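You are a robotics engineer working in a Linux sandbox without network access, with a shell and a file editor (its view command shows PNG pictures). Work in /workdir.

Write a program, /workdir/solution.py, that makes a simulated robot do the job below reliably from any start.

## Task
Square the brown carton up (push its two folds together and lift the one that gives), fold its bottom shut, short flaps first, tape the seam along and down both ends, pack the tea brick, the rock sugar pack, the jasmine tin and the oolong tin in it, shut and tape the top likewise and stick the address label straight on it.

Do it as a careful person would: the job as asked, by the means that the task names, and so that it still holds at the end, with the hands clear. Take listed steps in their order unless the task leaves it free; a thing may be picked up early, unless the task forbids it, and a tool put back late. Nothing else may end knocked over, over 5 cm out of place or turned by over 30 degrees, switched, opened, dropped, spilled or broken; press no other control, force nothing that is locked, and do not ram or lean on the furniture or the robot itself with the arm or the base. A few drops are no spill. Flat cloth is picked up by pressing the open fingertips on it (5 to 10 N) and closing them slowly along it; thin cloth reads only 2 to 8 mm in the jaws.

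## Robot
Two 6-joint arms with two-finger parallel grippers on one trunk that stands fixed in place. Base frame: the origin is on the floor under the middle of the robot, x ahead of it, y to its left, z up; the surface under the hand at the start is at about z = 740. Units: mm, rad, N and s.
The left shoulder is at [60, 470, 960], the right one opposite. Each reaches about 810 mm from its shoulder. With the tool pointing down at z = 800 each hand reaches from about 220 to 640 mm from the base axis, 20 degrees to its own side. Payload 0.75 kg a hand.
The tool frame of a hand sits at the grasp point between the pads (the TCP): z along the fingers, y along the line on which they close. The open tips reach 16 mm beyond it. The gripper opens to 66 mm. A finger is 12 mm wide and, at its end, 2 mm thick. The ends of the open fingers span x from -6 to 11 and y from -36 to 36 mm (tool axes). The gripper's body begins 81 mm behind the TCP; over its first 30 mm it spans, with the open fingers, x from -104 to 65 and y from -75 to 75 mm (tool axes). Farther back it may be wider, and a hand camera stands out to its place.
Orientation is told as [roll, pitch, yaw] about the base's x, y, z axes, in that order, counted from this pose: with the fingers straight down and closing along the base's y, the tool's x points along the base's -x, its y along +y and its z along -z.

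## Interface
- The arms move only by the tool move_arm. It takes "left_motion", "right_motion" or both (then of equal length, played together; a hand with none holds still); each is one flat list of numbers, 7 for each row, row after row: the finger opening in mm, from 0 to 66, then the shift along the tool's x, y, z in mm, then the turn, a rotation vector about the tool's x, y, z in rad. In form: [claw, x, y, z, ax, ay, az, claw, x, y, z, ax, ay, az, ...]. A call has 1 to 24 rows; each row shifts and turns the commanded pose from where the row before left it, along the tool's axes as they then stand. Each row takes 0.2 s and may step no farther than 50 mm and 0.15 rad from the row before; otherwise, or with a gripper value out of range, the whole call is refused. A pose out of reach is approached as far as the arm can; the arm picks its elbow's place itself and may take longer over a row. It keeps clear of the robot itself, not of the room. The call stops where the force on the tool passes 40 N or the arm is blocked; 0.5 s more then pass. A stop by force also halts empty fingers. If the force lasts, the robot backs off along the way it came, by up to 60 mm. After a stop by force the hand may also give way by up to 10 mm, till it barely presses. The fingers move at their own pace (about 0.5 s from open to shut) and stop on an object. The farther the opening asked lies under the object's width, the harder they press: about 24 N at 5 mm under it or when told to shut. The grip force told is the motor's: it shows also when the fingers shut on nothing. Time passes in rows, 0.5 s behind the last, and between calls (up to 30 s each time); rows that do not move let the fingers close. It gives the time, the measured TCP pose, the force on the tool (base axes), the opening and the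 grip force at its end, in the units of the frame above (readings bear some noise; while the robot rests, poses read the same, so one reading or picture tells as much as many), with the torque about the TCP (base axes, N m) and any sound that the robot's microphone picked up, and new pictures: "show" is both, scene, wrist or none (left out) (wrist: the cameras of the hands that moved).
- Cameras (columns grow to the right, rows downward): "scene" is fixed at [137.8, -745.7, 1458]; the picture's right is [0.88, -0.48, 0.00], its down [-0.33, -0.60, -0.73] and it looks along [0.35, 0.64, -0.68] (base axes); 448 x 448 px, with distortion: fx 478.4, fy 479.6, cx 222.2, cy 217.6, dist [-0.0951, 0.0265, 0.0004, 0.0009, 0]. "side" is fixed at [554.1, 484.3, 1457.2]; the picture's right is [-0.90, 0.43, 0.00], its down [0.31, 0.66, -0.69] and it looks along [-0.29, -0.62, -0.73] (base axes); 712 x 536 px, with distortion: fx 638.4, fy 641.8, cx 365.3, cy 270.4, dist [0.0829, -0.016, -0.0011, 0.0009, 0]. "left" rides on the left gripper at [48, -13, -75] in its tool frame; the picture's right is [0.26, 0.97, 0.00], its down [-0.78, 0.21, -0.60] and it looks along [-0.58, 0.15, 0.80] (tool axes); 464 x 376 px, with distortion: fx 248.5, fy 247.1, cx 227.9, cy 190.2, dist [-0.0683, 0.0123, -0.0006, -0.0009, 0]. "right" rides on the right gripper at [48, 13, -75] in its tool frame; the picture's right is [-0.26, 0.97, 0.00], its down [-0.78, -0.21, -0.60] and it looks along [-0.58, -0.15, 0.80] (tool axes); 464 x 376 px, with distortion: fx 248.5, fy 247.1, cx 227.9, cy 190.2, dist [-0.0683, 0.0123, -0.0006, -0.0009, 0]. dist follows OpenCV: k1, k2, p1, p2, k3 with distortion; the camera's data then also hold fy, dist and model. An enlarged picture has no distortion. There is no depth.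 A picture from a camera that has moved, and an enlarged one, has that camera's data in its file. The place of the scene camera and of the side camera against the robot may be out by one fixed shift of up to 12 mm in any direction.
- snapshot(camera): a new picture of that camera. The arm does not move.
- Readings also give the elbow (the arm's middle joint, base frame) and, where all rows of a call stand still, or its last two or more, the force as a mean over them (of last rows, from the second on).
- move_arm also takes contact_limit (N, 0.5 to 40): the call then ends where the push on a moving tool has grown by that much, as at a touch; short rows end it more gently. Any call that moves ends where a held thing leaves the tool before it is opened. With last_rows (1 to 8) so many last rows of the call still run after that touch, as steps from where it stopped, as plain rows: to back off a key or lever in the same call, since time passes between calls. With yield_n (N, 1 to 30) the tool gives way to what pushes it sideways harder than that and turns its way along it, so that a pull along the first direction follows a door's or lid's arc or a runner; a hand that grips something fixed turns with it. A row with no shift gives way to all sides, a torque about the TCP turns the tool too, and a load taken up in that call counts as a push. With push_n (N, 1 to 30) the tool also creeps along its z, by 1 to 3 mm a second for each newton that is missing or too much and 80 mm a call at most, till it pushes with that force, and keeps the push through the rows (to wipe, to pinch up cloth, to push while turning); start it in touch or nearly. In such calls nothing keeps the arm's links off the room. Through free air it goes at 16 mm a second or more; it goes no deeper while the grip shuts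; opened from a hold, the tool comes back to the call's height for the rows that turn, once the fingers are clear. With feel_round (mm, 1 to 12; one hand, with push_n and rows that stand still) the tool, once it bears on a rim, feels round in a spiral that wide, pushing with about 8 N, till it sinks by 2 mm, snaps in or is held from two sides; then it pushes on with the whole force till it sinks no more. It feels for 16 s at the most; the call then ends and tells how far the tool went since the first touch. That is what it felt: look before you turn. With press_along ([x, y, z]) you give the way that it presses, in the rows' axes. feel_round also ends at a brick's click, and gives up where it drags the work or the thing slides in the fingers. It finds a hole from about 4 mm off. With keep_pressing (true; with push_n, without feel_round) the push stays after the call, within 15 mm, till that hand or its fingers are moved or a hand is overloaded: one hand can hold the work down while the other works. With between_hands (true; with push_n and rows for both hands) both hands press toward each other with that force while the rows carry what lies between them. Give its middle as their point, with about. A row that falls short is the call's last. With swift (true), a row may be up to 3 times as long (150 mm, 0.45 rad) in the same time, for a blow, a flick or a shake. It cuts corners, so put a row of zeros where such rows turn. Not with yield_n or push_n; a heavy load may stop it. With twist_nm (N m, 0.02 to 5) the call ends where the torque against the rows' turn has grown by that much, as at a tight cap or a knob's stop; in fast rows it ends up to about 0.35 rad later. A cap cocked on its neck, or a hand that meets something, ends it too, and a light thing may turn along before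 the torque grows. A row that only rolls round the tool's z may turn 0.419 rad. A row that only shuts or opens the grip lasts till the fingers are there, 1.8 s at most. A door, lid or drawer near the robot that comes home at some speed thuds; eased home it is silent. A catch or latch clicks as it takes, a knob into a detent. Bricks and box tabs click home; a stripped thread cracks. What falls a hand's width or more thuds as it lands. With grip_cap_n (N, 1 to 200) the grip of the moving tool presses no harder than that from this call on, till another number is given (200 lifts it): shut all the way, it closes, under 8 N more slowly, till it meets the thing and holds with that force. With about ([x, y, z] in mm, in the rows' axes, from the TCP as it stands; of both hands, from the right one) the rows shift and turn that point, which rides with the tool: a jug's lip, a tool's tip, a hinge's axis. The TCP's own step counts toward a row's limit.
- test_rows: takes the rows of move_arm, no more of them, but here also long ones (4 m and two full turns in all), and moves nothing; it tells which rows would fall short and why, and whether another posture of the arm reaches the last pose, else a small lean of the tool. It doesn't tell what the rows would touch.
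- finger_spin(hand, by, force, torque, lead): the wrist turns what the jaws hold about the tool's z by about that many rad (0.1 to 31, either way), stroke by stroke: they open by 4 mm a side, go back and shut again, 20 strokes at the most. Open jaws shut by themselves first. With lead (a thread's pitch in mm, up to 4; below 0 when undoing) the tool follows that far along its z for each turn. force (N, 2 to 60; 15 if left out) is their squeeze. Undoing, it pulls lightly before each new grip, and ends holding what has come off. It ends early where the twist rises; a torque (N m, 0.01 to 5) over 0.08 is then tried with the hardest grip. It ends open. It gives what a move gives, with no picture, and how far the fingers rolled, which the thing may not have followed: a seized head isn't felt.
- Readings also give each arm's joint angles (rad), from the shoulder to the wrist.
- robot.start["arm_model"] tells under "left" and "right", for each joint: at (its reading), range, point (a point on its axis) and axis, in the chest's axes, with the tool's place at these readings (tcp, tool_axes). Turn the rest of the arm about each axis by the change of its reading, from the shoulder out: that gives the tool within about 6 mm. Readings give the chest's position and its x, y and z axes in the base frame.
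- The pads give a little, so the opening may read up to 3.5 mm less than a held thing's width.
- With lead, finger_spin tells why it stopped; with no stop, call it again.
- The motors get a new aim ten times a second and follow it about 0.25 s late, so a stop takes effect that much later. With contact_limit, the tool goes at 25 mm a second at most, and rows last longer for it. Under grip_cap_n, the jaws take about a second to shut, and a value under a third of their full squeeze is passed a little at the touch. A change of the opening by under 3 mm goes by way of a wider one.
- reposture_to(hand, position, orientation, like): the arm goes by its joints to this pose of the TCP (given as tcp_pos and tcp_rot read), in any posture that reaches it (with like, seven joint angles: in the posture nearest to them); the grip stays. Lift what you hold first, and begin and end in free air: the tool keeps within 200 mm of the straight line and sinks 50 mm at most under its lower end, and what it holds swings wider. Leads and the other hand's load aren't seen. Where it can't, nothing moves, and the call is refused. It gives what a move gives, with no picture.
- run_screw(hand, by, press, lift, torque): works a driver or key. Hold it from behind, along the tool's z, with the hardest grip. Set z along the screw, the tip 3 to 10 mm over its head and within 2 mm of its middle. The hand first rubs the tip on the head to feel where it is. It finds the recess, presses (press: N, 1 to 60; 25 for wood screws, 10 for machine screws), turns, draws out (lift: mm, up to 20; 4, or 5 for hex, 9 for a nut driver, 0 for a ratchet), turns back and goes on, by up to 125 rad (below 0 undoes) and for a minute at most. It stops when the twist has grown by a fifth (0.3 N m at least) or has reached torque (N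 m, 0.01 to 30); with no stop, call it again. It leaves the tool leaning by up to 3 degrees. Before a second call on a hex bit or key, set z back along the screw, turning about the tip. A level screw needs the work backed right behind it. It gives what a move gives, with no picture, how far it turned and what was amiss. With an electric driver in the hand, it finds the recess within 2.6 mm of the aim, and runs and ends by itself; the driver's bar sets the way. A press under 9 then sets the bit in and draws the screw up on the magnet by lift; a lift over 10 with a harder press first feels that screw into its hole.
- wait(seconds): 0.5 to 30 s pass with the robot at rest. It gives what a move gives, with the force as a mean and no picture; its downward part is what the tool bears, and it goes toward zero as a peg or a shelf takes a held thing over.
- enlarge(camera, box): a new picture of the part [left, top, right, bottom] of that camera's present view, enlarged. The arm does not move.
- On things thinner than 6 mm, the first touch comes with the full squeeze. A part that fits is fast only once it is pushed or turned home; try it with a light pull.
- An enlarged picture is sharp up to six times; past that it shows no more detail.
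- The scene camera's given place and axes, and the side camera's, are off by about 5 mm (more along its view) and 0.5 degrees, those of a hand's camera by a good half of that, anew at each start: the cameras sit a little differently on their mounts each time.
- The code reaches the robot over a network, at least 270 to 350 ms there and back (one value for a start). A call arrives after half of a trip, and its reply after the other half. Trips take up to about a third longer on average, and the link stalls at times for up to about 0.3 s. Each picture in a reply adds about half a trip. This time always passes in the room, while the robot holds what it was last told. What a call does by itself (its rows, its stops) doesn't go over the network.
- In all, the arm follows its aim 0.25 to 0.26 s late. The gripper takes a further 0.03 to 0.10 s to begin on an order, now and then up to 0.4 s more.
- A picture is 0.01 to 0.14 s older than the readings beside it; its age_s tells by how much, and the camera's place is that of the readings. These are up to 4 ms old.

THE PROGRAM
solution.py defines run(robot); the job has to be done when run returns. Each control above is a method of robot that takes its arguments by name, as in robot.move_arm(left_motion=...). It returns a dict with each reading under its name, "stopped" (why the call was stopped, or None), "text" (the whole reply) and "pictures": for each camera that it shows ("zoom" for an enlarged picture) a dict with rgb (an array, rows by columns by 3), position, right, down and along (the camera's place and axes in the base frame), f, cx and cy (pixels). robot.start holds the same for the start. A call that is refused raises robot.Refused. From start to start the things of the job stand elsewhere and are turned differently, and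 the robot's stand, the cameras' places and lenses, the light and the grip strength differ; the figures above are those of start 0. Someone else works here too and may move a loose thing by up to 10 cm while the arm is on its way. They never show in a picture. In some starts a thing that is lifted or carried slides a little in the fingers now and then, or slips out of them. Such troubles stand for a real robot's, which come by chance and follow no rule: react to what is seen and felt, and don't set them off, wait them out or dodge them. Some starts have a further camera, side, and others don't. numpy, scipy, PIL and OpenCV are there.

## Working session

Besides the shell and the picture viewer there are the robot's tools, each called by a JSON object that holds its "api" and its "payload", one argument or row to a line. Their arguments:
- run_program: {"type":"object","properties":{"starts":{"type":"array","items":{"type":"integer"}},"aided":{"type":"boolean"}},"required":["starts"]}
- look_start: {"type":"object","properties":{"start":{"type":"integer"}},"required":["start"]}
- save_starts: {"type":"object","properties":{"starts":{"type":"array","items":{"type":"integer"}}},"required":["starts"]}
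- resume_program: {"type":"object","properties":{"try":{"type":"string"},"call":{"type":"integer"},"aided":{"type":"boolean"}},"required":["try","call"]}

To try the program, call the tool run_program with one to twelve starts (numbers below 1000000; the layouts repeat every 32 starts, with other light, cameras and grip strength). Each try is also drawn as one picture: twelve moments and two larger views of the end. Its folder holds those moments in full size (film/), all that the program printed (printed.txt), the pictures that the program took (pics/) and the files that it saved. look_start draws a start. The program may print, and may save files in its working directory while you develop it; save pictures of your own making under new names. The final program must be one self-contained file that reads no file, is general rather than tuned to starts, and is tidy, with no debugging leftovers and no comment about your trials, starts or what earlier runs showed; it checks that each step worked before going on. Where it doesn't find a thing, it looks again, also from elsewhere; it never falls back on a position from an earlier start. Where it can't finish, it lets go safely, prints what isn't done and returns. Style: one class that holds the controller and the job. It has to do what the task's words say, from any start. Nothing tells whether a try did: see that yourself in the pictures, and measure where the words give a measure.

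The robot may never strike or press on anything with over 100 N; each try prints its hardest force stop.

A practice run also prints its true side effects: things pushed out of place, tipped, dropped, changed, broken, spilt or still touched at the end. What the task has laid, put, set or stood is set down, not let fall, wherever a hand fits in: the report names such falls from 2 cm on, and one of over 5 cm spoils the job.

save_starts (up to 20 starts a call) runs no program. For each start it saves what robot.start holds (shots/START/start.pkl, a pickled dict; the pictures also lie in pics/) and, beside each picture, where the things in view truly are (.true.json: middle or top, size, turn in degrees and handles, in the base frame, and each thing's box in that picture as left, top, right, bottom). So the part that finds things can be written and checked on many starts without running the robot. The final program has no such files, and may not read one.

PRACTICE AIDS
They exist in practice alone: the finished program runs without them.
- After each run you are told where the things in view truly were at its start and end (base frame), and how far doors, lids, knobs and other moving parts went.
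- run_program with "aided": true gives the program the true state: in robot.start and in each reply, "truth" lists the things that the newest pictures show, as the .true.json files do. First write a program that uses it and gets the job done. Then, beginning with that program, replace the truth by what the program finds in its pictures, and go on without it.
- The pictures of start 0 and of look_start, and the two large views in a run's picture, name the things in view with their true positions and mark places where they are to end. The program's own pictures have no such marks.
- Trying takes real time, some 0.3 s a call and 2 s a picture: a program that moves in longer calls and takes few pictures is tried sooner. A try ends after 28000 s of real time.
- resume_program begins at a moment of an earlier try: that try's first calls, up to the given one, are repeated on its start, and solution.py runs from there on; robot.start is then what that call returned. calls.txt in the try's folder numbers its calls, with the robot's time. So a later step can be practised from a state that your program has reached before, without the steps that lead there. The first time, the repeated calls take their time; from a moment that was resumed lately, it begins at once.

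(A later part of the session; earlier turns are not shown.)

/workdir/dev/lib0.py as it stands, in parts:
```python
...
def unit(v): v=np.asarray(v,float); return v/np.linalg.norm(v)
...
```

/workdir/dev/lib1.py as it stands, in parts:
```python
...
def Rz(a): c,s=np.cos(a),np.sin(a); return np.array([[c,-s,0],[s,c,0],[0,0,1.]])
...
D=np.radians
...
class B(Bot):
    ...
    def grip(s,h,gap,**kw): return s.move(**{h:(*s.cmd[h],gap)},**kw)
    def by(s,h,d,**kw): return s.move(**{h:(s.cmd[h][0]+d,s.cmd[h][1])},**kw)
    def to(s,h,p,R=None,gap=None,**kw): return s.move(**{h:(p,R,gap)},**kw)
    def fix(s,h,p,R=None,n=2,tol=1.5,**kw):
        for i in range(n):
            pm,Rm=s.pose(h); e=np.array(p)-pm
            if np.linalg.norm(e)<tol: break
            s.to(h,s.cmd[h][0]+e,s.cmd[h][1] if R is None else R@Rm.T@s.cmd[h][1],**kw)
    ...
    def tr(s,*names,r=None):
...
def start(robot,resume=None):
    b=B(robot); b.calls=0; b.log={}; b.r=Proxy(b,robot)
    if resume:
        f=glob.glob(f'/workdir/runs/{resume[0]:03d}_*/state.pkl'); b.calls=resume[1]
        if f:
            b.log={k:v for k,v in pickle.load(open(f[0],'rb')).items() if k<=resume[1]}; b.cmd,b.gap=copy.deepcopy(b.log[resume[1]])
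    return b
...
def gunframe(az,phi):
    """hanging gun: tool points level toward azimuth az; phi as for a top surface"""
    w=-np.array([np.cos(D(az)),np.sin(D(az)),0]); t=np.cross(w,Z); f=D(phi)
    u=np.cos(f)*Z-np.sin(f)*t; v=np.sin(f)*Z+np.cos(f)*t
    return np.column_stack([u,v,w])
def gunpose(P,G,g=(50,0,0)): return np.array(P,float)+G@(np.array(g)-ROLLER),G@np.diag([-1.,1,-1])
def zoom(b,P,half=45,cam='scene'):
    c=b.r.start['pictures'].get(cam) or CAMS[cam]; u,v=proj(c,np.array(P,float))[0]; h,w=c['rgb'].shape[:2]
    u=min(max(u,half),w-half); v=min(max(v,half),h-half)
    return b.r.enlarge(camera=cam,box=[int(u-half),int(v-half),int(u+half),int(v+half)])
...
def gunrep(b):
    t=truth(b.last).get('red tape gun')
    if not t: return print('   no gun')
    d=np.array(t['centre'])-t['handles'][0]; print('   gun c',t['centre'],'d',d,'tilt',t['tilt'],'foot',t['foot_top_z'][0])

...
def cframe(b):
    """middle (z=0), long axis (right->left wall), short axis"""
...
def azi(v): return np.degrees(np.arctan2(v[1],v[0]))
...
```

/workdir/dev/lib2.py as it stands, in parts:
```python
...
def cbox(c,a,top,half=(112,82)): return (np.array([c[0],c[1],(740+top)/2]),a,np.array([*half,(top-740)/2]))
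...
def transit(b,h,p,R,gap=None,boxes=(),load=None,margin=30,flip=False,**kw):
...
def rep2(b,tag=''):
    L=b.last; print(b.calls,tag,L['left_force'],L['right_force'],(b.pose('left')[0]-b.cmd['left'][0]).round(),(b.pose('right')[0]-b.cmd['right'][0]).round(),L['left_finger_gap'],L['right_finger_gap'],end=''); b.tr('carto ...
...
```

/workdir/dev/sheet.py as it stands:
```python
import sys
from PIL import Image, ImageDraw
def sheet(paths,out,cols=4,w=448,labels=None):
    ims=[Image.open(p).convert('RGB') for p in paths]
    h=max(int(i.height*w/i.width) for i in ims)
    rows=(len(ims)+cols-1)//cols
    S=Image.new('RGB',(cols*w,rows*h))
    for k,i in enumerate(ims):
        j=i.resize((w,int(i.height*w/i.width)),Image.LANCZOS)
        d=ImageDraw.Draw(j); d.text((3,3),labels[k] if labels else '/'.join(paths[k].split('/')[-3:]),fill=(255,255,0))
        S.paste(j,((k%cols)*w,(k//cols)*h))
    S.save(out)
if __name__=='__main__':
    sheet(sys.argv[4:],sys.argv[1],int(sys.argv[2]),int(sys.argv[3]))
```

{"api": "resume_program", "payload": {
  "try": "031_start7",
  "call": 146,
  "aided": true
}}

```text
start 7: the program ran to its end; ended at 341 s after 23 calls; force stops 0; side effects: parcel back bottom is still touched; parcel front bottom is still touched; picture: runs/033_start7/film.png
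truly, at the start (base frame, mm): brown carton middle [420.0, -190.0, 742.0], turned -90.0 degrees; tea brick middle [449.0, 41.0, 753.0], turned 155.0 degrees; brown carton inside top [375.0, -190.0, 823.0], turned -90.0 degrees; rock sugar pack middle [527.0, 179.0, 758.0], turned -177.0 degrees; jasmine tin middle [410.0, 151.0, 760.0], turned 84.0 degrees; oolong tin middle [618.0, -65.0, 760.0], turned -180.0 degrees; address label middle [583.0, 60.0, 815.0], turned -90.0 degrees; brown carton front bottom flap middle [329.0, -190.0, 742.0], turned to 0.0 degrees (shut 90.0, open 0.0); brown carton left bottom flap middle [333.0, -160.0, 748.0], turned to 0.0 degrees (shut 90.0, open 0.0); brown carton back bottom flap middle [329.0, -350.0, 751.0], turned to 0.0 degrees (shut 90.0, open 0.0); brown carton left wall middle [420.0, -160.0, 748.0], turned to 2.0 degrees (shut 90.0, open 0.0); brown carton back wall middle [420.0, -350.0, 751.0], turned to 178.0 degrees (shut 90.0, open 0.0); brown carton right bottom flap middle [333.0, -380.0, 745.0], turned to -0.0 degrees (shut 90.0, open 0.0); brown carton right wall middle [420.0, -380.0, 745.0], turned to 2.0 degrees (shut 90.0, open 0.0); brown carton left top flap middle [507.0, -160.0, 748.0], turned to 0.0 degrees (shut 90.0, open 0.0); brown carton front top flap middle [511.0, -190.0, 742.0], turned to 0.0 degrees (shut 90.0, open 0.0)
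truly, at the end (base frame, mm): brown carton middle [356.0, -225.0, 871.0], turned -28.0 degrees; tea brick middle [449.0, 41.0, 753.0], turned 155.0 degrees; brown carton inside top [394.0, -153.0, 916.0], turned -28.0 degrees; rock sugar pack middle [527.0, 179.0, 758.0], turned -177.0 degrees; oolong tin middle [618.0, -65.0, 760.0], turned -180.0 degrees; address label middle [583.0, 60.0, 815.0], turned -90.0 degrees; brown carton left bottom flap middle [332.0, -121.0, 918.0], turned to 90.0 degrees (shut 90.0, open 0.0); brown carton left wall middle [297.0, -102.0, 871.0], turned to 88.7 degrees (shut 90.0, open 0.0); brown carton front bottom flap middle [375.0, -189.0, 923.0], turned to 88.8 degrees (shut 90.0, open 0.0); brown carton back bottom flap middle [416.0, -118.0, 922.0], turned to 90.3 degrees (shut 90.0, open 0.0); brown carton back wall middle [435.0, -82.0, 871.0], turned to 91.3 degrees (shut 90.0, open 0.0); brown carton right bottom flap middle [459.0, -186.0, 918.0], turned to 90.0 degrees (shut 90.0, open 0.0); brown carton left top flap middle [297.0, -102.0, 784.0], turned to 0.9 degrees (shut 90.0, open 0.0); brown carton front top flap middle [358.0, -222.0, 780.0], turned to 5.0 degrees (shut 90.0, open 0.0); brown carton back top flap middle [436.0, -82.0, 780.0], turned to -0.4 degrees (shut 90.0, open 0.0); brown carton right wall middle [495.0, -205.0, 871.0], turned to 88.7 degrees (shut 90.0, open 0.0)
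truly, parts that move: brown carton front bottom flap turns from 90 (shut) to 0 (open) degrees: 0 at the start, -0.3 to 90.3 on the way, 88.8 at the end; brown carton left bottom flap turns from 90 (shut) to 0 (open) degrees: 0 at the start, 0 to 103.5 on the way, 90 at the end; brown carton back bottom flap turns from 90 (shut) to 0 (open) degrees: 0 at the start, -1.4 to 90.3 on the way, 90.3 at the end; brown carton left wall turns from 90 (shut) to 0 (open) degrees: 2 at the start, 2 to 89.1 on the way, 88.7 at the end; brown carton back wall turns from 90 (shut) to 0 (open) degrees: 178 at the start, 90.9 to 178 on the way, 91.3 at the end; brown carton right bottom flap turns from 90 (shut) to 0 (open) degrees: -0 at the start, -0 to 111.1 on the way, 90 at the end; brown carton right wall turns from 90 (shut) to 0 (open) degrees: 2 at the start, 2 to 89.1 on the way, 88.7 at the end; brown carton left top flap turns from 90 (shut) to 0 (open) degrees: 0 at the start, 0 to 1 on the way, 0.9 at the end
 [ 5. -8. -1.] 2.6 0.0   carton ([360.0, -221.0, 871.0], -28.0, 90) BB=51.7 BT=3.5 BW=90.9 FB=44.9 FT=0.9 LB=87.5 LT=1 LW=89.1 RB=87.9 RW=89.1
154 60 [0.2, 1.5, 5.8] [-3.8, -9.0, 3.9] [11.  5.  6.] [ 5. -8. -0.] 2.6 0.0   carton ([360.0, -220.0, 871.0], -28.0, 90) BB=51.7 BT=3.7 BW=90.9 FB=61.8 FT=0.7 LB=88.4 LT=1 LW=89.1 RB=87.9 RW=89.1
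155 75 [-0.3, 0.2, 5.1] [-3.1, -6.2, 4.8] [11.  5.  6.] [ 5. -5.  2.] 2.6 0.0   carton ([359.0, -220.0, 871.0], -28.0, 90) BB=51.7 BT=3.8 BW=91.3 FB=77.3 FT=0.7 LB=89.2 LT=1 LW=88.7 RB=88.7 RW=88.7
156 90 [0.2, -1.2, 6.0] [-0.9, -1.9, 5.1] [10.  4.  7.] [4. 1. 6.] 2.6 0.0   carton ([359.0, -221.0, 871.0], -28.0, 90) BB=51.5 BT=3 BW=91.3 FB=90 FT=1.5 LB=89.7 LT=1 LW=88.7 RB=89.7 RW=88.7
157 110 [0.8, -1.4, 5.5] [-0.1, -0.2, 16.8] [10.  3.  7.] [10. 10. 26.] 2.6 0.0   carton ([359.0, -221.0, 871.0], -28.0, 90) BB=51.3 BT=2.6 BW=91.3 FB=90.3 FT=1.9 LB=90 LT=1 LW=88.7 RB=90 RW=88.7
160 free [0.6, -7.7, -1.8] [0.2, 1.1, 18.5] [  3.  -1. -12.] [10. 10. 26.] 30.4 0.0   carton ([356.0, -227.0, 871.0], -28.0, 90) BB=37.5 BT=-1.3 BW=91.3 FB=90.3 FT=5.9 LB=90 LT=1 LW=88.7 RB=90 RW=88.7
163 975 [0.3, -1.0, 2.4] [-0.9, 0.3, 17.4] [0. 0. 7.] [ 9. 10. 26.] 65.9 0.0   carton ([356.0, -226.0, 871.0], -28.0, 90) BB=40.7 BT=-1.1 BW=91.3 FB=90.3 FT=5.7 LB=90 LT=1 LW=88.7 RB=90 RW=88.7
164 950 [0.4, 1.3, 4.8] [-0.6, 0.3, 17.6] [ 6.  2. 11.] [ 9. 10. 26.] 65.9 0.0   carton ([356.0, -226.0, 871.0], -28.0, 90) BB=55.8 BT=-1.1 BW=91.3 FB=90.3 FT=5.7 LB=90 LT=1 LW=88.7 RB=90 RW=88.7
165 930 [0.3, 5.3, 6.1] [-0.3, 0.4, 16.9] [11.  5. 10.] [ 9. 10. 26.] 56.3 0.0   carton ([356.0, -227.0, 871.0], -28.0, 90) BB=79.4 BT=-1.4 BW=91.3 FB=90.3 FT=5.9 LB=90 LT=0.9 LW=88.7 RB=90 RW=88.7
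166 920 [0.5, 0.1, 6.7] [0.7, 0.1, 17.9] [ 7.  0. 15.] [ 9. 10. 26.] 44.2 0.0   carton ([356.0, -227.0, 871.0], -28.0, 90) BB=86.6 BT=-1.4 BW=91.3 FB=90.3 FT=5.9 LB=90 LT=0.9 LW=88.7 RB=90 RW=88.7
167 910 [0.6, -0.5, 8.3] [1.7, 0.9, 16.6] [ 7. -2. 21.] [ 9. 10. 26.] 44.2 0.0   carton ([356.0, -227.0, 871.0], -28.0, 90) BB=90.3 BT=-1.3 BW=91.3 FB=90.3 FT=5.9 LB=90 LT=0.9 LW=88.7 RB=90 RW=88.7
168 900 [-0.3, -1.1, 12.7] [0.3, 0.2, 16.4] [ 8. -5. 31.] [ 9. 10. 26.] 44.2 0.0   carton ([356.0, -227.0, 871.0], -28.0, 90) BB=90.3 BT=-1.3 BW=91.3 FB=90.3 FT=5.9 LB=90 LT=0.9 LW=88.7 RB=90 RW=88.7
169 alone [0.7, -1.9, 13.6] [2.0, 1.6, -0.9] [ 7. -5. 31.] [ 2.  4. -2.] 44.2 0.0   carton ([356.0, -225.0, 871.0], -28.0, 90) BB=90.3 BW=91.3 FB=88.8 FT=5 LB=90 LT=0.9 LW=88.7 RB=90 RW=88.7
```

```bash
cd /workdir && cat runs/015_start7/solution.py; head -12 runs/015_start7/printed.txt | cut -c1-200
```

```text
import sys; sys.path.insert(0,'/workdir/dev')
from lib1 import *
def run(robot):
    b=start(robot)
    G=Rz(D(10)); R=G@np.diag([-1.,1,-1]); p=np.array([360,-624,769.])+G@[50,0,6]
    b.jmove('right',p+[0,0,110],R,50); b.to('right',p+[0,0,30]); b.fix('right',p+[0,0,30],n=1); b.by('right',[0,0,-30],step=15); b.grip('right',0); b.rep('right')
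    b.by('right',[0,0,200],step=20,show='wrist'); b.rep('right'); b.tr('gun')
    RL=lean(-60,40,'d405_up')
    b.jmove('left',tcp([420,-110,800],RL),RL,gap=0); b.to('left',tcp([420,-110,735],RL),step=15); b.rep('left')
    g=(50,0,4)
    G=gunframe(0,170)
    b.jmove('right',*gunpose([420,-420,820],G,g),show='both'); b.rep('right'); b.tr('gun')
    for z in(780,770,762,756):
        b.to('right',*gunpose([420,-420,z],G,g),step=10); b.rep('right',z); b.tr('gun')
    zoom(b,[420,-420,770])
    for y in(-400,-370,-330,-290):
        b.to('right',*gunpose([420,y,756],G,g),step=8); b.rep('right',y); b.tr('carton')
    print(b.last['text'][:1500]); zoom(b,[420,-350,770],60)
    b.to('right',*gunpose([420,-280,800],G,g),step=8,show='both'); b.rep('right'); b.tr('carton','gun','tape');zoom(b,[420,-350,770],60)
 r t 8.0 p [ 409.4 -614.2  773.9] e [4.6 5.3 1. ] r [ 0.7 -0.2  0. ] F [1.9, 0.9, 5.0] M [-0.06, 0.19, 0.0] g 21.8 32.9 
 r t 10.9 p [ 402.  -613.1  956.5] e [ -2.8   6.4 -16.4] r [1.8 2.4 0.4] F [0.1, -0.5, -7.4] M [-0.13, 0.23, 0.08] g 21.8 33.2 
   {'name': 'red tape gun', 'centre': [441.0, -590.0, 948.0], 'size': [307.0, 125.0, 58.0], 'yaw': 10.0, 'tilt': 5, 'foot_top_z': [906.0, 990.0], 'handles': [[352.0, -624.0, 955.0]]}
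 l t 16.4 p [ 421.3 -102.6  759.1] e [ 5.5  0.2 10.2] r [-0.5 -0.4  0.3] F [-2.8, 6.9, 7.4] M [0.05, 0.06, 0.0] g 0.0 22.5 
 r t 23.9 p [ 417.4 -421.3 1001.1] e [ 1.4 -0.4 -6.9] r [ 0.6  1.4 -0.4] F [3.5, 0.7, -7.6] M [0.13, -0.05, -0.04] g 21.8 33.0 
   {'name': 'red tape gun', 'centre': [420.0, -440.0, 957.0], 'size': [307.0, 125.0, 58.0], 'yaw': -82.0, 'tilt': 91, 'foot_top_z': [795.0, 1119.0], 'handles': [[417.0, -409.0, 1047.0]]}
780 r t 26.1 p [ 417.8 -420.   967.3] e [ 1.8  0.9 -0.7] r [0.5 0.8 0.1] F [0.5, 1.1, -1.1] M [0.04, 0.17, -0.03] g 21.8 32.7 
   {'name': 'red tape gun', 'centre': [421.0, -439.0, 923.0], 'size': [307.0, 125.0, 58.0], 'yaw': -78.0, 'tilt': 92, 'foot_top_z': [761.0, 1085.0], 'handles': [[417.0, -407.0, 1013.0]]}
770 r t 27.2 p [ 417.6 -420.7  957.3] e [ 1.6  0.2 -0.7] r [ 0.5  0.7 -0.1] F [0.3, 0.4, -0.8] M [0.06, 0.15, -0.05] g 21.8 32.4 
   {'name': 'red tape gun', 'centre': [421.0, -440.0, 913.0], 'size': [307.0, 125.0, 58.0], 'yaw': -78.0, 'tilt': 92, 'foot_top_z': [751.0, 1075.0], 'handles': [[417.0, -408.0, 1003.0]]}
762 r t 28.3 p [ 417.6 -420.2  956.8] e [1.6 0.7 6.8] r [ 0.5 -0.9 -0.1] F [-2.9, -1.3, 7.9] M [0.0, 0.28, -0.02] g 21.8 32.8 
   {'name': 'red tape gun', 'centre': [421.0, -439.0, 913.0], 'size': [307.0, 125.0, 58.0], 'yaw': -70.0, 'tilt': 93, 'foot_top_z': [750.0, 1075.0], 'handles': [[416.0, -408.0, 1002.0]]}
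```

```bash
cd /workdir && cat >> dev/lib2.py <<'E'
GUNPTS=np.vstack([[[130+54*np.cos(t),26+54*np.sin(t),w] for t in np.arange(0,6.28,.785) for w in(-29,29)],[[u,v,w] for u,v in((247,-33),(235,-45),(224,-9),(-60,0)) for w in(-29,29)]])
def gunload(g): return (GUNPTS-g)*[-1,1,-1]
E
cat > dev/e1.py <<'E'
import sys; sys.path.insert(0,'/workdir/dev')
from lib2 import *
@guarded
def run(robot):
    b=start(robot,(33,169)); c,a,n=cframe(b); box=[cbox(c,a,930)]; print(c,a)
    G=Rz(D(10)); R=G@np.diag([-1.,1,-1]); p=np.array([360,-624,769.])+G@[50,0,6]
    b.transit('right',p+[0,0,110],R,50,box); b.to('right',p+[0,0,30]); b.fix('right',p+[0,0,30],n=1); b.by('right',[0,0,-30],step=15); b.grip('right',0)
    b.by('right',[0,0,200],step=20)
    g=np.array((50,0,4)); G=gunframe(azi(n),140)
    P=lambda x,z:gunpose(c+a*x+Z*z,G,g)
    b.transit('right',*P(-160,890),None,box,gunload(g),show='both'); b.fix('right',P(-160,885)[0],n=1); e=b.cmd['right'][0]-P(-160,885)[0]; print(e); gunrep(b)
    def go(x,z,**k):
        p,R=P(x,z); b.to('right',p+e,R,step=8,**k); b.rep2((x,z))
    go(-122,880); go(-105,880); zoom(b,c-a*110+Z*900,50)
    go(-105,905); go(-105,930); zoom(b,c-a*110+Z*900,50)
    go(-95,932); go(-60,928); go(-20,928,show='both'); zoom(b,c-a*80+Z*915,55); b.tr('tape'); print(b.last['text'][-600:])
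E
cp dev/e1.py solution.py
```

```text
(no output)
```

{"api": "resume_program", "payload": {
  "try": "033_start7",
  "call": 169,
  "aided": true
}}

```text
start 7: the program ran to its end; ended at 374 s after 18 calls; force stops 0; side effects: parcel back bottom is still touched; parcel front bottom is still touched; parcel gun is still touched; picture: runs/034_start7/film.png
truly, at the start (base frame, mm): brown carton middle [420.0, -190.0, 742.0], turned -90.0 degrees; tea brick middle [449.0, 41.0, 753.0], turned 155.0 degrees; brown carton inside top [375.0, -190.0, 823.0], turned -90.0 degrees; rock sugar pack middle [527.0, 179.0, 758.0], turned -177.0 degrees; jasmine tin middle [410.0, 151.0, 760.0], turned 84.0 degrees; oolong tin middle [618.0, -65.0, 760.0], turned -180.0 degrees; address label middle [583.0, 60.0, 815.0], turned -90.0 degrees; brown carton front bottom flap middle [329.0, -190.0, 742.0], turned to 0.0 degrees (shut 90.0, open 0.0); brown carton left bottom flap middle [333.0, -160.0, 748.0], turned to 0.0 degrees (shut 90.0, open 0.0); brown carton back bottom flap middle [329.0, -350.0, 751.0], turned to 0.0 degrees (shut 90.0, open 0.0); brown carton left wall middle [420.0, -160.0, 748.0], turned to 2.0 degrees (shut 90.0, open 0.0); brown carton back wall middle [420.0, -350.0, 751.0], turned to 178.0 degrees (shut 90.0, open 0.0); brown carton right bottom flap middle [333.0, -380.0, 745.0], turned to -0.0 degrees (shut 90.0, open 0.0); brown carton right wall middle [420.0, -380.0, 745.0], turned to 2.0 degrees (shut 90.0, open 0.0); brown carton left top flap middle [507.0, -160.0, 748.0], turned to 0.0 degrees (shut 90.0, open 0.0); brown carton front top flap middle [511.0, -190.0, 742.0], turned to 0.0 degrees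 (shut 90.0, open 0.0)
truly, at the end (base frame, mm): brown carton middle [283.0, -183.0, 871.0], turned -26.0 degrees; rock sugar pack middle [527.0, 179.0, 758.0], turned -177.0 degrees; jasmine tin middle [410.0, 151.0, 760.0], turned 84.0 degrees; oolong tin middle [618.0, -65.0, 760.0], turned -180.0 degrees; address label middle [583.0, 60.0, 815.0], turned -90.0 degrees; brown carton front bottom flap middle [301.0, -146.0, 923.0], turned to 88.6 degrees (shut 90.0, open 0.0); brown carton back bottom flap middle [340.0, -73.0, 922.0], turned to 90.3 degrees (shut 90.0, open 0.0); brown carton right bottom flap middle [385.0, -140.0, 918.0], turned to 90.0 degrees (shut 90.0, open 0.0); red tape gun middle [380.0, -145.0, 1057.0], turned -27.0 degrees; brown carton left bottom flap middle [256.0, -79.0, 918.0], turned to 90.0 degrees (shut 90.0, open 0.0); brown carton back wall middle [358.0, -37.0, 871.0], turned to 91.3 degrees (shut 90.0, open 0.0); brown carton right wall middle [421.0, -158.0, 871.0], turned to 88.7 degrees (shut 90.0, open 0.0); brown carton left wall middle [220.0, -61.0, 871.0], turned to 88.7 degrees (shut 90.0, open 0.0); brown carton front top flap middle [284.0, -182.0, 780.0], turned to 0.9 degrees (shut 90.0, open 0.0); brown carton right top flap middle [421.0, -158.0, 784.0], turned to -0.0 degrees (shut 90.0, open 0.0); label feeder middle [616.0, 60.0, 777.0], turned -90.0 degrees
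truly, parts that move: brown carton front bottom flap turns from 90 (shut) to 0 (open) degrees: 0 at the start, -0.3 to 90.3 on the way, 88.6 at the end; brown carton left bottom flap turns from 90 (shut) to 0 (open) degrees: 0 at the start, 0 to 90 on the way, 90 at the end; brown carton back bottom flap turns from 90 (shut) to 0 (open) degrees: 0 at the start, 0 to 90.3 on the way, 90.3 at the end; brown carton left wall turns from 90 (shut) to 0 (open) degrees: 2 at the start, 2 to 89.1 on the way, 88.7 at the end; brown carton back wall turns from 90 (shut) to 0 (open) degrees: 178 at the start, 90.9 to 178 on the way, 91.3 at the end; brown carton right bottom flap turns from 90 (shut) to 0 (open) degrees: -0 at the start, -0 to 90 on the way, 90 at the end; brown carton right wall turns from 90 (shut) to 0 (open) degrees: 2 at the start, 2 to 89.1 on the way, 88.7 at the end; brown carton left top flap turns from 90 (shut) to 0 (open) degrees: 0 at the start, 0 to 1 on the way, 0.9 at the end
[ 396.  -153.5    0. ] [-0.89  0.46  0.  ]
[-2.03 -1.25  2.25]
   gun c [489.0, -198.0, 1019.0] d [ 65. -31. -62.] tilt 90 foot 861.0
178 (-122, 880) [-0.2, 0.3, 12.5] [10.3, -0.8, -4.1] [ 6. -6. 31.] [ 16. -10.  -6.] 44.2 21.8   carton ([349.0, -220.0, 871.0], -27.0, 90) BB=90.3 BW=91.3 FB=88.7 FT=3.4 LB=90 LT=0.9 LW=88.7 RB=90 RW=88.7
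179 (-105, 880) [0.1, -0.6, 12.5] [9.7, -0.4, -4.0] [ 6. -6. 31.] [ 16. -10.  -5.] 44.2 21.8   carton ([336.0, -213.0, 871.0], -26.0, 90) BB=90.3 BW=91.3 FB=88.7 FT=2.9 LB=90 LT=0.9 LW=88.7 RB=90 RW=88.7
181 (-105, 905) [0.3, 0.1, 13.1] [3.7, -1.2, -7.1] [ 6. -6. 31.] [  9.  -7. -16.] 44.2 21.8   carton ([336.0, -213.0, 871.0], -26.0, 90) BB=90.3 BW=91.3 FB=88.7 FT=2.8 LB=90 LT=0.9 LW=88.7 RB=90 RW=88.7
182 (-105, 930) [-0.1, -0.5, 12.7] [1.3, -0.4, -7.7] [ 6. -6. 31.] [  3.  -1. -19.] 44.2 21.8   carton ([336.0, -213.0, 871.0], -26.0, 90) BB=90.3 BW=91.3 FB=88.7 FT=2.8 LB=90 LT=0.9 LW=88.7 RB=90 RW=88.7
184 (-95, 932) [-0.4, -0.1, 14.1] [6.8, 0.5, -5.3] [ 6. -6. 31.] [  9.  -3. -14.] 44.2 21.8   carton ([336.0, -213.0, 871.0], -26.0, 90) BB=90.3 BW=91.3 FB=88.7 FT=2.8 LB=90 LT=0.9 LW=88.7 RB=90 RW=88.7
185 (-60, 928) [-0.1, 0.3, 12.4] [9.1, 0.5, -5.4] [ 5. -6. 31.] [ 14.  -7. -10.] 44.2 21.8   carton ([316.0, -201.0, 871.0], -26.0, 90) BB=90.3 BW=91.3 FB=88.7 FT=1.5 LB=90 LT=0.9 LW=88.7 RB=90 RW=88.7
186 (-20, 928) [0.0, -0.3, 13.3] [10.4, 1.0, -5.3] [ 5. -6. 31.] [ 17.  -7. -11.] 44.2 21.8   carton ([284.0, -183.0, 871.0], -26.0, 90) BB=90.3 BW=91.3 FB=88.6 FT=0.9 LB=90 LW=88.7 RB=90 RW=88.7
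   {'name': 'red tape gun', 'centre': [380.0, -145.0, 1057.0], 'size': [307.0, 125.0, 58.0], 'yaw': -27.0, 'tilt': 90, 'foot_top_z': [901.0, 1213.0], 'handles': [[313.0, -110.0, 1115.0]]}
t_finger_gap: 44.2
left_grasp_force: 0.0
left_joint angles: [1.255, 0.637, 0.0, 1.302, -0.899, 0.508, 1.15]
left_elbow: [130.1, 255.0, 1166.1]
right_tcp_pos: [343.9, -131.5, 1082.7]
right_tcp_rot: [1.525, 0.863, -0.555]
right_force: [10.4, 1.0, -5.3]
right_moment: [-0.13, -0.43, 0.14]
right_finger_gap: 21.8
right_grasp_force: 32.9
right_joint angles: [0.73, -0.176, 0.0, 2.379, 2.609, 0.674, -0.288]
right_elbow: [64.1, -466.0, 1266.1]
right joints allow a turn about the tool's z of: [3.316, -2.793]
chest position: [0.1, 0.1, 960.1]
chest axes: [[1.0, 0.0, 0.0], [0.0, 1.0, 0.0], [0.0, 0.0, 1.0]]
```

```bash
cd /workdir && ls runs/034_start7/pics | grep png | tr '\n' ' '; python dev/sheet.py tmp/s.png 3 500 $(ls runs/034_start7/pics/*.png | tail -6)
```

```text
216_scene.png 223_right.png 223_scene.png 227_zoom.png 230_zoom.png 233_right.png 233_scene.png 234_zoom.png 
```

View /workdir/tmp/s.png

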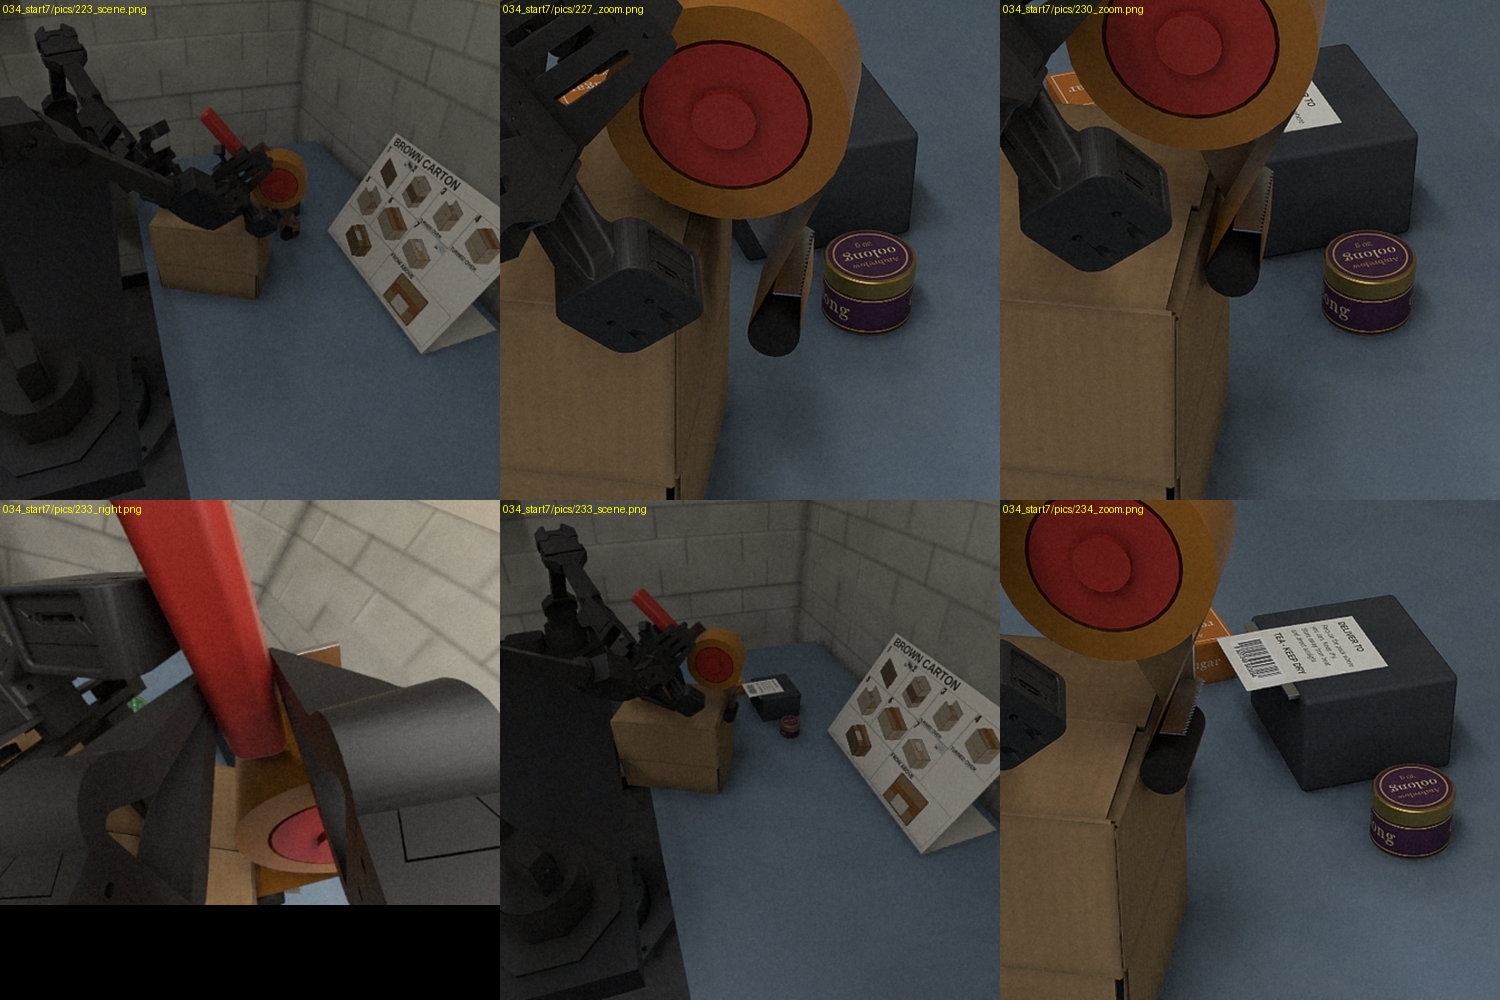

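```bash
cd /workdir && cat > dev/e1.py <<'E'
import sys; sys.path.insert(0,'/workdir/dev')
from lib2 import *
@guarded
def run(robot):
    b=start(robot,(34,177)); c=np.array([396,-153.5,0]); a=unit([-.89,.46,0]); n=np.cross(a,Z)
    b.by('left',-Z*12)
    g=np.array((50,0,4))
    P=lambda x,z,f:gunpose(c+a*x+Z*z,gunframe(azi(n),f),g)
    def go(x,z,f,**k):
        p,R=P(x,z,f); b.to('right',p,R,step=8,**k); b.rep2((x,z))
    go(-150,880,190); gunrep(b)
    go(-122,880,190); go(-105,880,190); zoom(b,c-a*110+Z*900,50)
    go(-108,910,190); go(-110,950,190); zoom(b,c-a*110+Z*900,50)
    go(-95,952,180); go(-70,935,165); zoom(b,c-a*80+Z*915,55); go(-20,932,150,show='both'); zoom(b,c-a*80+Z*915,55); b.tr('tape')
E
cp dev/e1.py solution.py
```

```text
(no output)
```

{"api": "resume_program", "payload": {
  "try": "034_start7",
  "call": 177,
  "aided": true
}}

```text
start 7: the program ran to its end; ended at 384 s after 13 calls; force stops 0; side effects: parcel back bottom is still touched; parcel gun is still touched; picture: runs/035_start7/film.png
truly, at the start (base frame, mm): brown carton middle [420.0, -190.0, 742.0], turned -90.0 degrees; tea brick middle [449.0, 41.0, 753.0], turned 155.0 degrees; brown carton inside top [375.0, -190.0, 823.0], turned -90.0 degrees; rock sugar pack middle [527.0, 179.0, 758.0], turned -177.0 degrees; jasmine tin middle [410.0, 151.0, 760.0], turned 84.0 degrees; oolong tin middle [618.0, -65.0, 760.0], turned -180.0 degrees; address label middle [583.0, 60.0, 815.0], turned -90.0 degrees; brown carton front bottom flap middle [329.0, -190.0, 742.0], turned to 0.0 degrees (shut 90.0, open 0.0); brown carton left bottom flap middle [333.0, -160.0, 748.0], turned to 0.0 degrees (shut 90.0, open 0.0); brown carton back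 bottom flap middle [329.0, -350.0, 751.0], turned to 0.0 degrees (shut 90.0, open 0.0); brown carton left wall middle [420.0, -160.0, 748.0], turned to 2.0 degrees (shut 90.0, open 0.0); brown carton back wall middle [420.0, -350.0, 751.0], turned to 178.0 degrees (shut 90.0, open 0.0); brown carton right bottom flap middle [333.0, -380.0, 745.0], turned to -0.0 degrees (shut 90.0, open 0.0); brown carton right wall middle [420.0, -380.0, 745.0], turned to 2.0 degrees (shut 90.0, open 0.0); brown carton left top flap middle [507.0, -160.0, 748.0], turned to 0.0 degrees (shut 90.0, open 0.0); brown carton front top flap middle [511.0, -190.0, 742.0], turned to 0.0 degrees (shut 90.0, open 0.0)
truly, at the end (base frame, mm): brown carton middle [357.0, -225.0, 871.0], turned -28.0 degrees; brown carton inside top [394.0, -152.0, 916.0], turned -28.0 degrees; rock sugar pack middle [527.0, 179.0, 758.0], turned -177.0 degrees; jasmine tin middle [410.0, 151.0, 760.0], turned 84.0 degrees; oolong tin middle [618.0, -65.0, 760.0], turned -180.0 degrees; address label middle [583.0, 60.0, 815.0], turned -90.0 degrees; brown carton left bottom flap middle [332.0, -121.0, 918.0], turned to 90.0 degrees (shut 90.0, open 0.0); red tape gun middle [390.0, -147.0, 1082.0], turned -26.0 degrees; brown carton front bottom flap middle [375.0, -189.0, 922.0], turned to 90.3 degrees (shut 90.0, open 0.0); brown carton left wall middle [297.0, -101.0, 871.0], turned to 88.6 degrees (shut 90.0, open 0.0); brown carton back bottom flap middle [417.0, -117.0, 922.0], turned to 90.3 degrees (shut 90.0, open 0.0); brown carton back wall middle [436.0, -81.0, 871.0], turned to 91.4 degrees (shut 90.0, open 0.0); brown carton right bottom flap middle [459.0, -185.0, 918.0], turned to 90.0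 degrees (shut 90.0, open 0.0); brown carton left top flap middle [298.0, -101.0, 784.0], turned to 0.9 degrees (shut 90.0, open 0.0); brown carton front top flap middle [358.0, -222.0, 780.0], turned to 4.3 degrees (shut 90.0, open 0.0); brown carton right wall middle [495.0, -205.0, 871.0], turned to 88.6 degrees (shut 90.0, open 0.0)
truly, parts that move: brown carton front bottom flap turns from 90 (shut) to 0 (open) degrees: 0 at the start, 0 to 90.3 on the way, 90.3 at the end; brown carton left bottom flap turns from 90 (shut) to 0 (open) degrees: 0 at the start, 0 to 90 on the way, 90 at the end; brown carton back bottom flap turns from 90 (shut) to 0 (open) degrees: 0 at the start, 0 to 90.3 on the way, 90.3 at the end; brown carton left wall turns from 90 (shut) to 0 (open) degrees: 2 at the start, 2 to 88.7 on the way, 88.6 at the end; brown carton back wall turns from 90 (shut) to 0 (open) degrees: 178 at the start, 91.4 to 178 on the way, 91.4 at the end; brown carton right bottom flap turns from 90 (shut) to 0 (open) degrees: -0 at the start, -0 to 90 on the way, 90 at the end; brown carton right wall turns from 90 (shut) to 0 (open) degrees: 2 at the start, 2 to 88.7 on the way, 88.6 at the end; brown carton left top flap turns from 90 (shut) to 0 (open) degrees: 0 at the start, 0 to 0.9 on the way, 0.9 at the end
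179 (-150, 880) [0.8, 1.1, 18.1] [-5.7, -0.1, -3.4] [ 7. -8. 43.] [ -2.   3. -10.] 44.2 21.8   carton ([357.0, -225.0, 871.0], -28.0, 90) BB=90.3 FB=88.5 FT=4.4 LB=90 LT=0.9 LW=88.6 RB=90 RW=88.6
   gun c [590.0, -250.0, 995.0] d [  0.   1. -95.] tilt 91 foot 832.0
180 (-122, 880) [0.1, 1.1, 18.8] [8.5, 0.0, -6.1] [ 7. -8. 43.] [  8.  -5. -18.] 44.2 21.8   carton ([357.0, -225.0, 871.0], -28.0, 90) BB=90.3 FB=88.5 FT=4.4 LB=90 LT=0.9 LW=88.6 RB=90 RW=88.6
181 (-105, 880) [0.2, 2.1, 18.7] [9.9, -2.2, -5.8] [ 7. -8. 43.] [ 12. -13. -15.] 44.2 21.8   carton ([357.0, -225.0, 871.0], -28.0, 90) BB=90.3 FB=88.5 FT=4.4 LB=90 LT=0.9 LW=88.6 RB=90 RW=88.6
183 (-108, 910) [-0.3, 0.4, 17.6] [3.5, -2.3, -8.1] [ 7. -8. 43.] [  8. -11. -23.] 44.2 22.1   carton ([357.0, -225.0, 871.0], -28.0, 90) BB=90.3 FB=88.5 FT=4.4 LB=90 LT=0.9 LW=88.6 RB=90 RW=88.6
184 (-110, 950) [-0.2, 1.0, 17.2] [3.6, -1.9, -8.0] [ 7. -8. 43.] [  8.  -8. -25.] 44.2 22.1   carton ([357.0, -225.0, 871.0], -28.0, 90) BB=90.3 FB=88.5 FT=4.4 LB=90 LT=0.9 LW=88.6 RB=90 RW=88.6
186 (-95, 952) [0.3, 1.3, 18.2] [7.7, -1.2, -2.5] [ 7. -9. 43.] [  9.  -6. -11.] 44.2 22.1   carton ([357.0, -225.0, 871.0], -28.0, 90) BB=90.3 FB=88.7 FT=4.3 LB=90 LT=0.9 LW=88.6 RB=90 RW=88.6
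187 (-70, 935) [-0.4, 0.7, 17.3] [4.8, 0.7, 4.5] [ 7. -9. 43.] [ 6. -2.  4.] 44.2 21.8   carton ([357.0, -225.0, 871.0], -28.0, 90) BB=90.3 FB=90.3 FT=4.3 LB=90 LT=0.9 LW=88.6 RB=90 RW=88.6
189 (-20, 932) [0.1, 0.3, 17.8] [3.4, 1.4, 3.8] [ 7. -9. 43.] [5. 1. 6.] 44.2 21.8   carton ([357.0, -225.0, 871.0], -28.0, 90) BB=90.3 BW=91.4 FB=90.3 FT=4.3 LB=90 LT=0.9 LW=88.6 RB=90 RW=88.6
   {'name': 'red tape gun', 'centre': [392.0, -147.0, 1082.0], 'size': [307.0, 125.0, 58.0], 'yaw': -26.0, 'tilt': 91, 'foot_top_z': [918.0, 1246.0], 'handles': [[335.0, -119.0, 1153.0]]}
```

```bash
cd /workdir && python dev/sheet.py tmp/s.png 4 400 $(ls runs/035_start7/pics/*zoom.png | tail -4)
```

```text
(no output)
```

View /workdir/tmp/s.png

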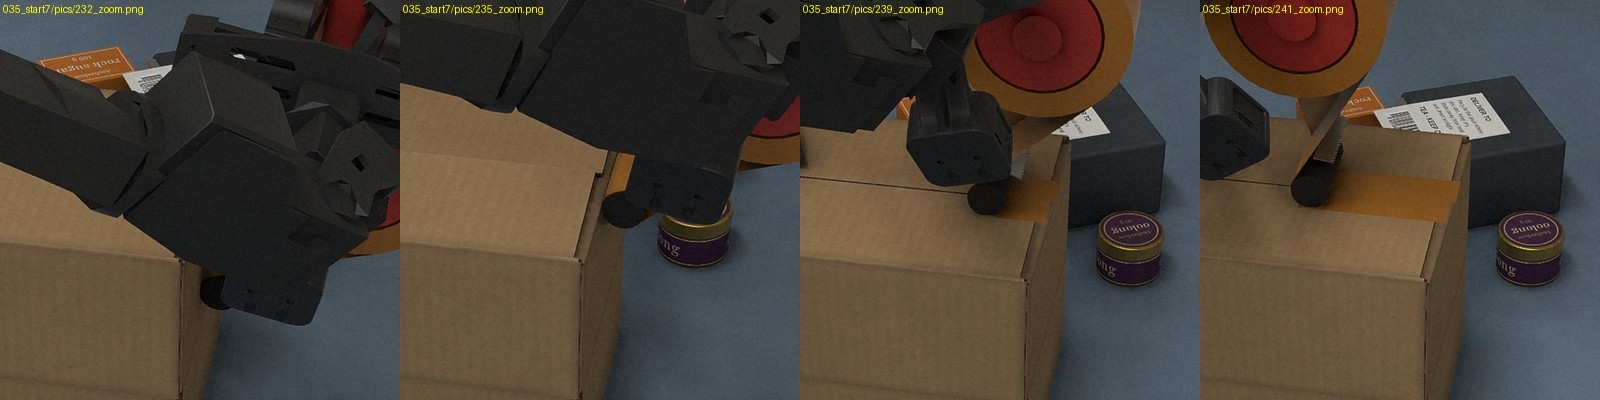

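```bash
cd /workdir && cat > dev/e1.py <<'E'
import sys; sys.path.insert(0,'/workdir/dev')
from lib2 import *
@guarded
def run(robot):
    b=start(robot,(34,177)); c=np.array([396,-153.5,0]); a=unit([-.89,.46,0]); n=np.cross(a,Z)
    b.by('left',-Z*15)
    g=np.array((50,0,4))
    P=lambda x,z,f:gunpose(c+a*x+n*6+Z*z,gunframe(azi(n),f),g)
    def go(x,z,f,**k):
        p,R=P(x,z,f); b.to('right',p,R,step=8,**k); b.rep2((x,z))
    go(-150,880,190)
    go(-122,880,190); go(-105,880,190); go(-92,880,190)
    go(-92,910,190); go(-92,940,190); go(-95,955,185); zoom(b,c-a*110+Z*900,50)
    go(-85,952,180); go(-65,935,165); go(-10,932,150); zoom(b,c-a*80+Z*915,55); zoom(b,c-a*80+Z*915,80,'side')
    b.by('left',Z*55,step=10); b.rep2('left off'); b.by('left',Z*30+a*60,step=10,show='scene'); b.rep2('left off')
    go(-10,975,150); zoom(b,c-a*40+Z*925,65); gunrep(b)
E
cp dev/e1.py solution.py
```

```text
(no output)
```

{"api": "resume_program", "payload": {
  "try": "034_start7",
  "call": 177,
  "aided": true
}}

```text
start 7: the program ran to its end; ended at 392 s after 18 calls; force stops 0; side effects: parcel gun is still touched; picture: runs/036_start7/film.png
truly, at the start (base frame, mm): brown carton middle [420.0, -190.0, 742.0], turned -90.0 degrees; tea brick middle [449.0, 41.0, 753.0], turned 155.0 degrees; brown carton inside top [375.0, -190.0, 823.0], turned -90.0 degrees; rock sugar pack middle [527.0, 179.0, 758.0], turned -177.0 degrees; jasmine tin middle [410.0, 151.0, 760.0], turned 84.0 degrees; oolong tin middle [618.0, -65.0, 760.0], turned -180.0 degrees; address label middle [583.0, 60.0, 815.0], turned -90.0 degrees; brown carton front bottom flap middle [329.0, -190.0, 742.0], turned to 0.0 degrees (shut 90.0, open 0.0); brown carton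 left bottom flap middle [333.0, -160.0, 748.0], turned to 0.0 degrees (shut 90.0, open 0.0); brown carton back bottom flap middle [329.0, -350.0, 751.0], turned to 0.0 degrees (shut 90.0, open 0.0); brown carton left wall middle [420.0, -160.0, 748.0], turned to 2.0 degrees (shut 90.0, open 0.0); brown carton back wall middle [420.0, -350.0, 751.0], turned to 178.0 degrees (shut 90.0, open 0.0); brown carton right bottom flap middle [333.0, -380.0, 745.0], turned to -0.0 degrees (shut 90.0, open 0.0); brown carton right wall middle [420.0, -380.0, 745.0], turned to 2.0 degrees (shut 90.0, open 0.0); brown carton left top flap middle [507.0, -160.0, 748.0], turned to 0.0 degrees (shut 90.0, open 0.0); brown carton front top flap middle [511.0, -190.0, 742.0], turned to 0.0 degrees (shut 90.0, open 0.0)
truly, at the end (base frame, mm): brown carton middle [357.0, -224.0, 871.0], turned -28.0 degrees; tea brick middle [449.0, 41.0, 753.0], turned 155.0 degrees; brown carton inside top [395.0, -151.0, 916.0], turned -28.0 degrees; rock sugar pack middle [527.0, 179.0, 758.0], turned -177.0 degrees; jasmine tin middle [410.0, 151.0, 760.0], turned 84.0 degrees; oolong tin middle [618.0, -65.0, 760.0], turned -180.0 degrees; address label middle [583.0, 60.0, 815.0], turned -90.0 degrees; red tape gun middle [387.0, -138.0, 1096.0], turned -27.0 degrees; brown carton left bottom flap middle [333.0, -120.0, 918.0], turned to 90.0 degrees (shut 90.0, open 0.0); brown carton left wall middle [297.0, -100.0, 871.0], turned to 88.6 degrees (shut 90.0, open 0.0); brown carton front bottom flap middle [376.0, -188.0, 922.0], turned to 90.3 degrees (shut 90.0, open 0.0); brown carton back bottom flap middle [417.0, -117.0, 922.0], turned to 90.3 degrees (shut 90.0, open 0.0); brown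 carton left top flap middle [298.0, -101.0, 784.0], turned to 0.9 degrees (shut 90.0, open 0.0); brown carton back wall middle [436.0, -81.0, 871.0], turned to 91.4 degrees (shut 90.0, open 0.0); brown carton right bottom flap middle [460.0, -184.0, 918.0], turned to 90.0 degrees (shut 90.0, open 0.0); brown carton front top flap middle [358.0, -223.0, 780.0], turned to 2.1 degrees (shut 90.0, open 0.0)
truly, parts that move: brown carton front bottom flap turns from 90 (shut) to 0 (open) degrees: 0 at the start, 0 to 90.3 on the way, 90.3 at the end; brown carton left bottom flap turns from 90 (shut) to 0 (open) degrees: 0 at the start, 0 to 90 on the way, 90 at the end; brown carton back bottom flap turns from 90 (shut) to 0 (open) degrees: 0 at the start, 0 to 90.3 on the way, 90.3 at the end; brown carton left wall turns from 90 (shut) to 0 (open) degrees: 2 at the start, 2 to 88.6 on the way, 88.6 at the end; brown carton back wall turns from 90 (shut) to 0 (open) degrees: 178 at the start, 91.4 to 178 on the way, 91.4 at the end; brown carton right bottom flap turns from 90 (shut) to 0 (open) degrees: -0 at the start, -0 to 90 on the way, 90 at the end; brown carton right wall turns from 90 (shut) to 0 (open) degrees: 2 at the start, 2 to 88.6 on the way, 88.6 at the end; brown carton left top flap turns from 90 (shut) to 0 (open) degrees: 0 at the start, 0 to 0.9 on the way, 0.9 at the end
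W=88.6
180 (-122, 880) [-0.4, 0.6, 18.3] [9.1, -1.2, -6.8] [ 7. -9. 46.] [  8.  -6. -19.] 44.2 21.8   carton ([357.0, -225.0, 871.0], -28.0, 90) BB=90.3 BW=91.4 FB=88.4 FT=4.4 LB=90 LT=0.9 LW=88.6 RB=90 RW=88.6
181 (-105, 880) [0.1, 2.3, 19.0] [9.7, -2.2, -5.8] [ 7. -9. 46.] [ 12. -14. -15.] 44.2 22.1   carton ([357.0, -225.0, 871.0], -28.0, 90) BB=90.3 BW=91.4 FB=88.4 FT=4.4 LB=90 LT=0.9 LW=88.6 RB=90 RW=88.6
182 (-92, 880) [0.7, 0.8, 19.4] [10.1, -2.5, -5.0] [ 7. -9. 46.] [ 13. -15. -14.] 44.2 22.7   carton ([357.0, -225.0, 871.0], -28.0, 90) BB=90.3 BW=91.4 FB=88.4 FT=4.4 LB=90 LT=0.9 LW=88.6 RB=90 RW=88.6
183 (-92, 910) [0.7, -0.2, 19.4] [4.0, -3.0, -7.6] [ 7. -9. 46.] [ 11. -13. -22.] 44.2 23.0   carton ([357.0, -225.0, 871.0], -28.0, 90) BB=90.3 BW=91.4 FB=88.4 FT=4.4 LB=90 LT=0.9 LW=88.6 RB=90 RW=88.6
184 (-92, 940) [-0.5, 0.5, 19.2] [3.9, -2.3, -9.1] [ 7. -9. 46.] [ 11. -12. -24.] 44.2 23.0   carton ([356.0, -225.0, 871.0], -28.0, 90) BB=90.3 BW=91.4 FB=88.4 FT=4.4 LB=90 LT=0.9 LW=88.6 RB=90 RW=88.6
185 (-95, 955) [-0.2, 0.6, 18.1] [3.3, -0.7, -4.2] [ 7. -9. 46.] [  9.  -5. -18.] 44.2 23.0   carton ([357.0, -225.0, 871.0], -28.0, 90) BB=90.3 BW=91.4 FB=88.4 FT=4.4 LB=90 LT=0.9 LW=88.6 RB=90 RW=88.6
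187 (-85, 952) [0.9, 0.7, 18.6] [7.6, -0.9, -1.5] [ 7. -9. 46.] [ 10.  -6. -10.] 44.2 23.0   carton ([357.0, -225.0, 871.0], -28.0, 90) BB=90.3 BW=91.4 FB=88.5 FT=4.3 LB=90 LT=0.9 LW=88.6 RB=90 RW=88.6
188 (-65, 935) [0.1, 1.3, 18.6] [7.7, -1.6, 1.2] [  7. -10.  46.] [13. -9. -0.] 44.2 23.4   carton ([356.0, -225.0, 871.0], -28.0, 90) BB=90.3 BW=91.4 FB=89.3 FT=4.3 LB=90 LT=0.9 LW=88.6 RB=90 RW=88.6
189 (-10, 932) [0.5, 0.4, 17.8] [4.5, 1.7, -1.1] [  7. -10.  46.] [ 4.  2. -2.] 44.2 23.4   carton ([356.0, -225.0, 871.0], -28.0, 90) BB=90.3 BW=91.4 FB=90.3 FT=4.3 LB=90 LT=0.9 LW=88.6 RB=90 RW=88.6
192 left off [0.5, 0.8, 0.4] [2.9, 2.1, 0.3] [ 3.  2. -9.] [ 4.  2. -2.] 44.2 23.0   carton ([356.0, -225.0, 871.0], -28.0, 90) BB=90.3 BW=91.4 FB=90.3 FT=4.3 LB=90 LT=0.9 LW=88.6 RB=90 RW=88.6
193 left off [2.0, -6.5, -1.4] [3.6, 1.4, -0.1] [  5.   0. -11.] [ 3.  2. -2.] 44.2 23.0   carton ([357.0, -225.0, 871.0], -28.0, 90) BB=90.3 BW=91.4 FB=90.3 FT=4.2 LB=90 LT=0.9 LW=88.6 RB=90 RW=88.6
194 (-10, 975) [1.4, -5.9, -0.3] [0.8, 0.5, -8.0] [  4.   1. -11.] [  4.   1. -20.] 44.2 21.8   carton ([357.0, -224.0, 871.0], -28.0, 90) BB=90.3 BW=91.4 FB=90.3 FT=2.1 LB=90 LT=0.9 LW=88.6 RB=90 RW=88.6
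   gun c [386.0, -139.0, 1095.0] d [ 54. -28. -73.] tilt 89 foot 931.0
```

```bash
cd /workdir && python dev/sheet.py tmp/s.png 4 400 $(ls runs/036_start7/pics/*zoom.png | tail -4)
```

```text
(no output)
```

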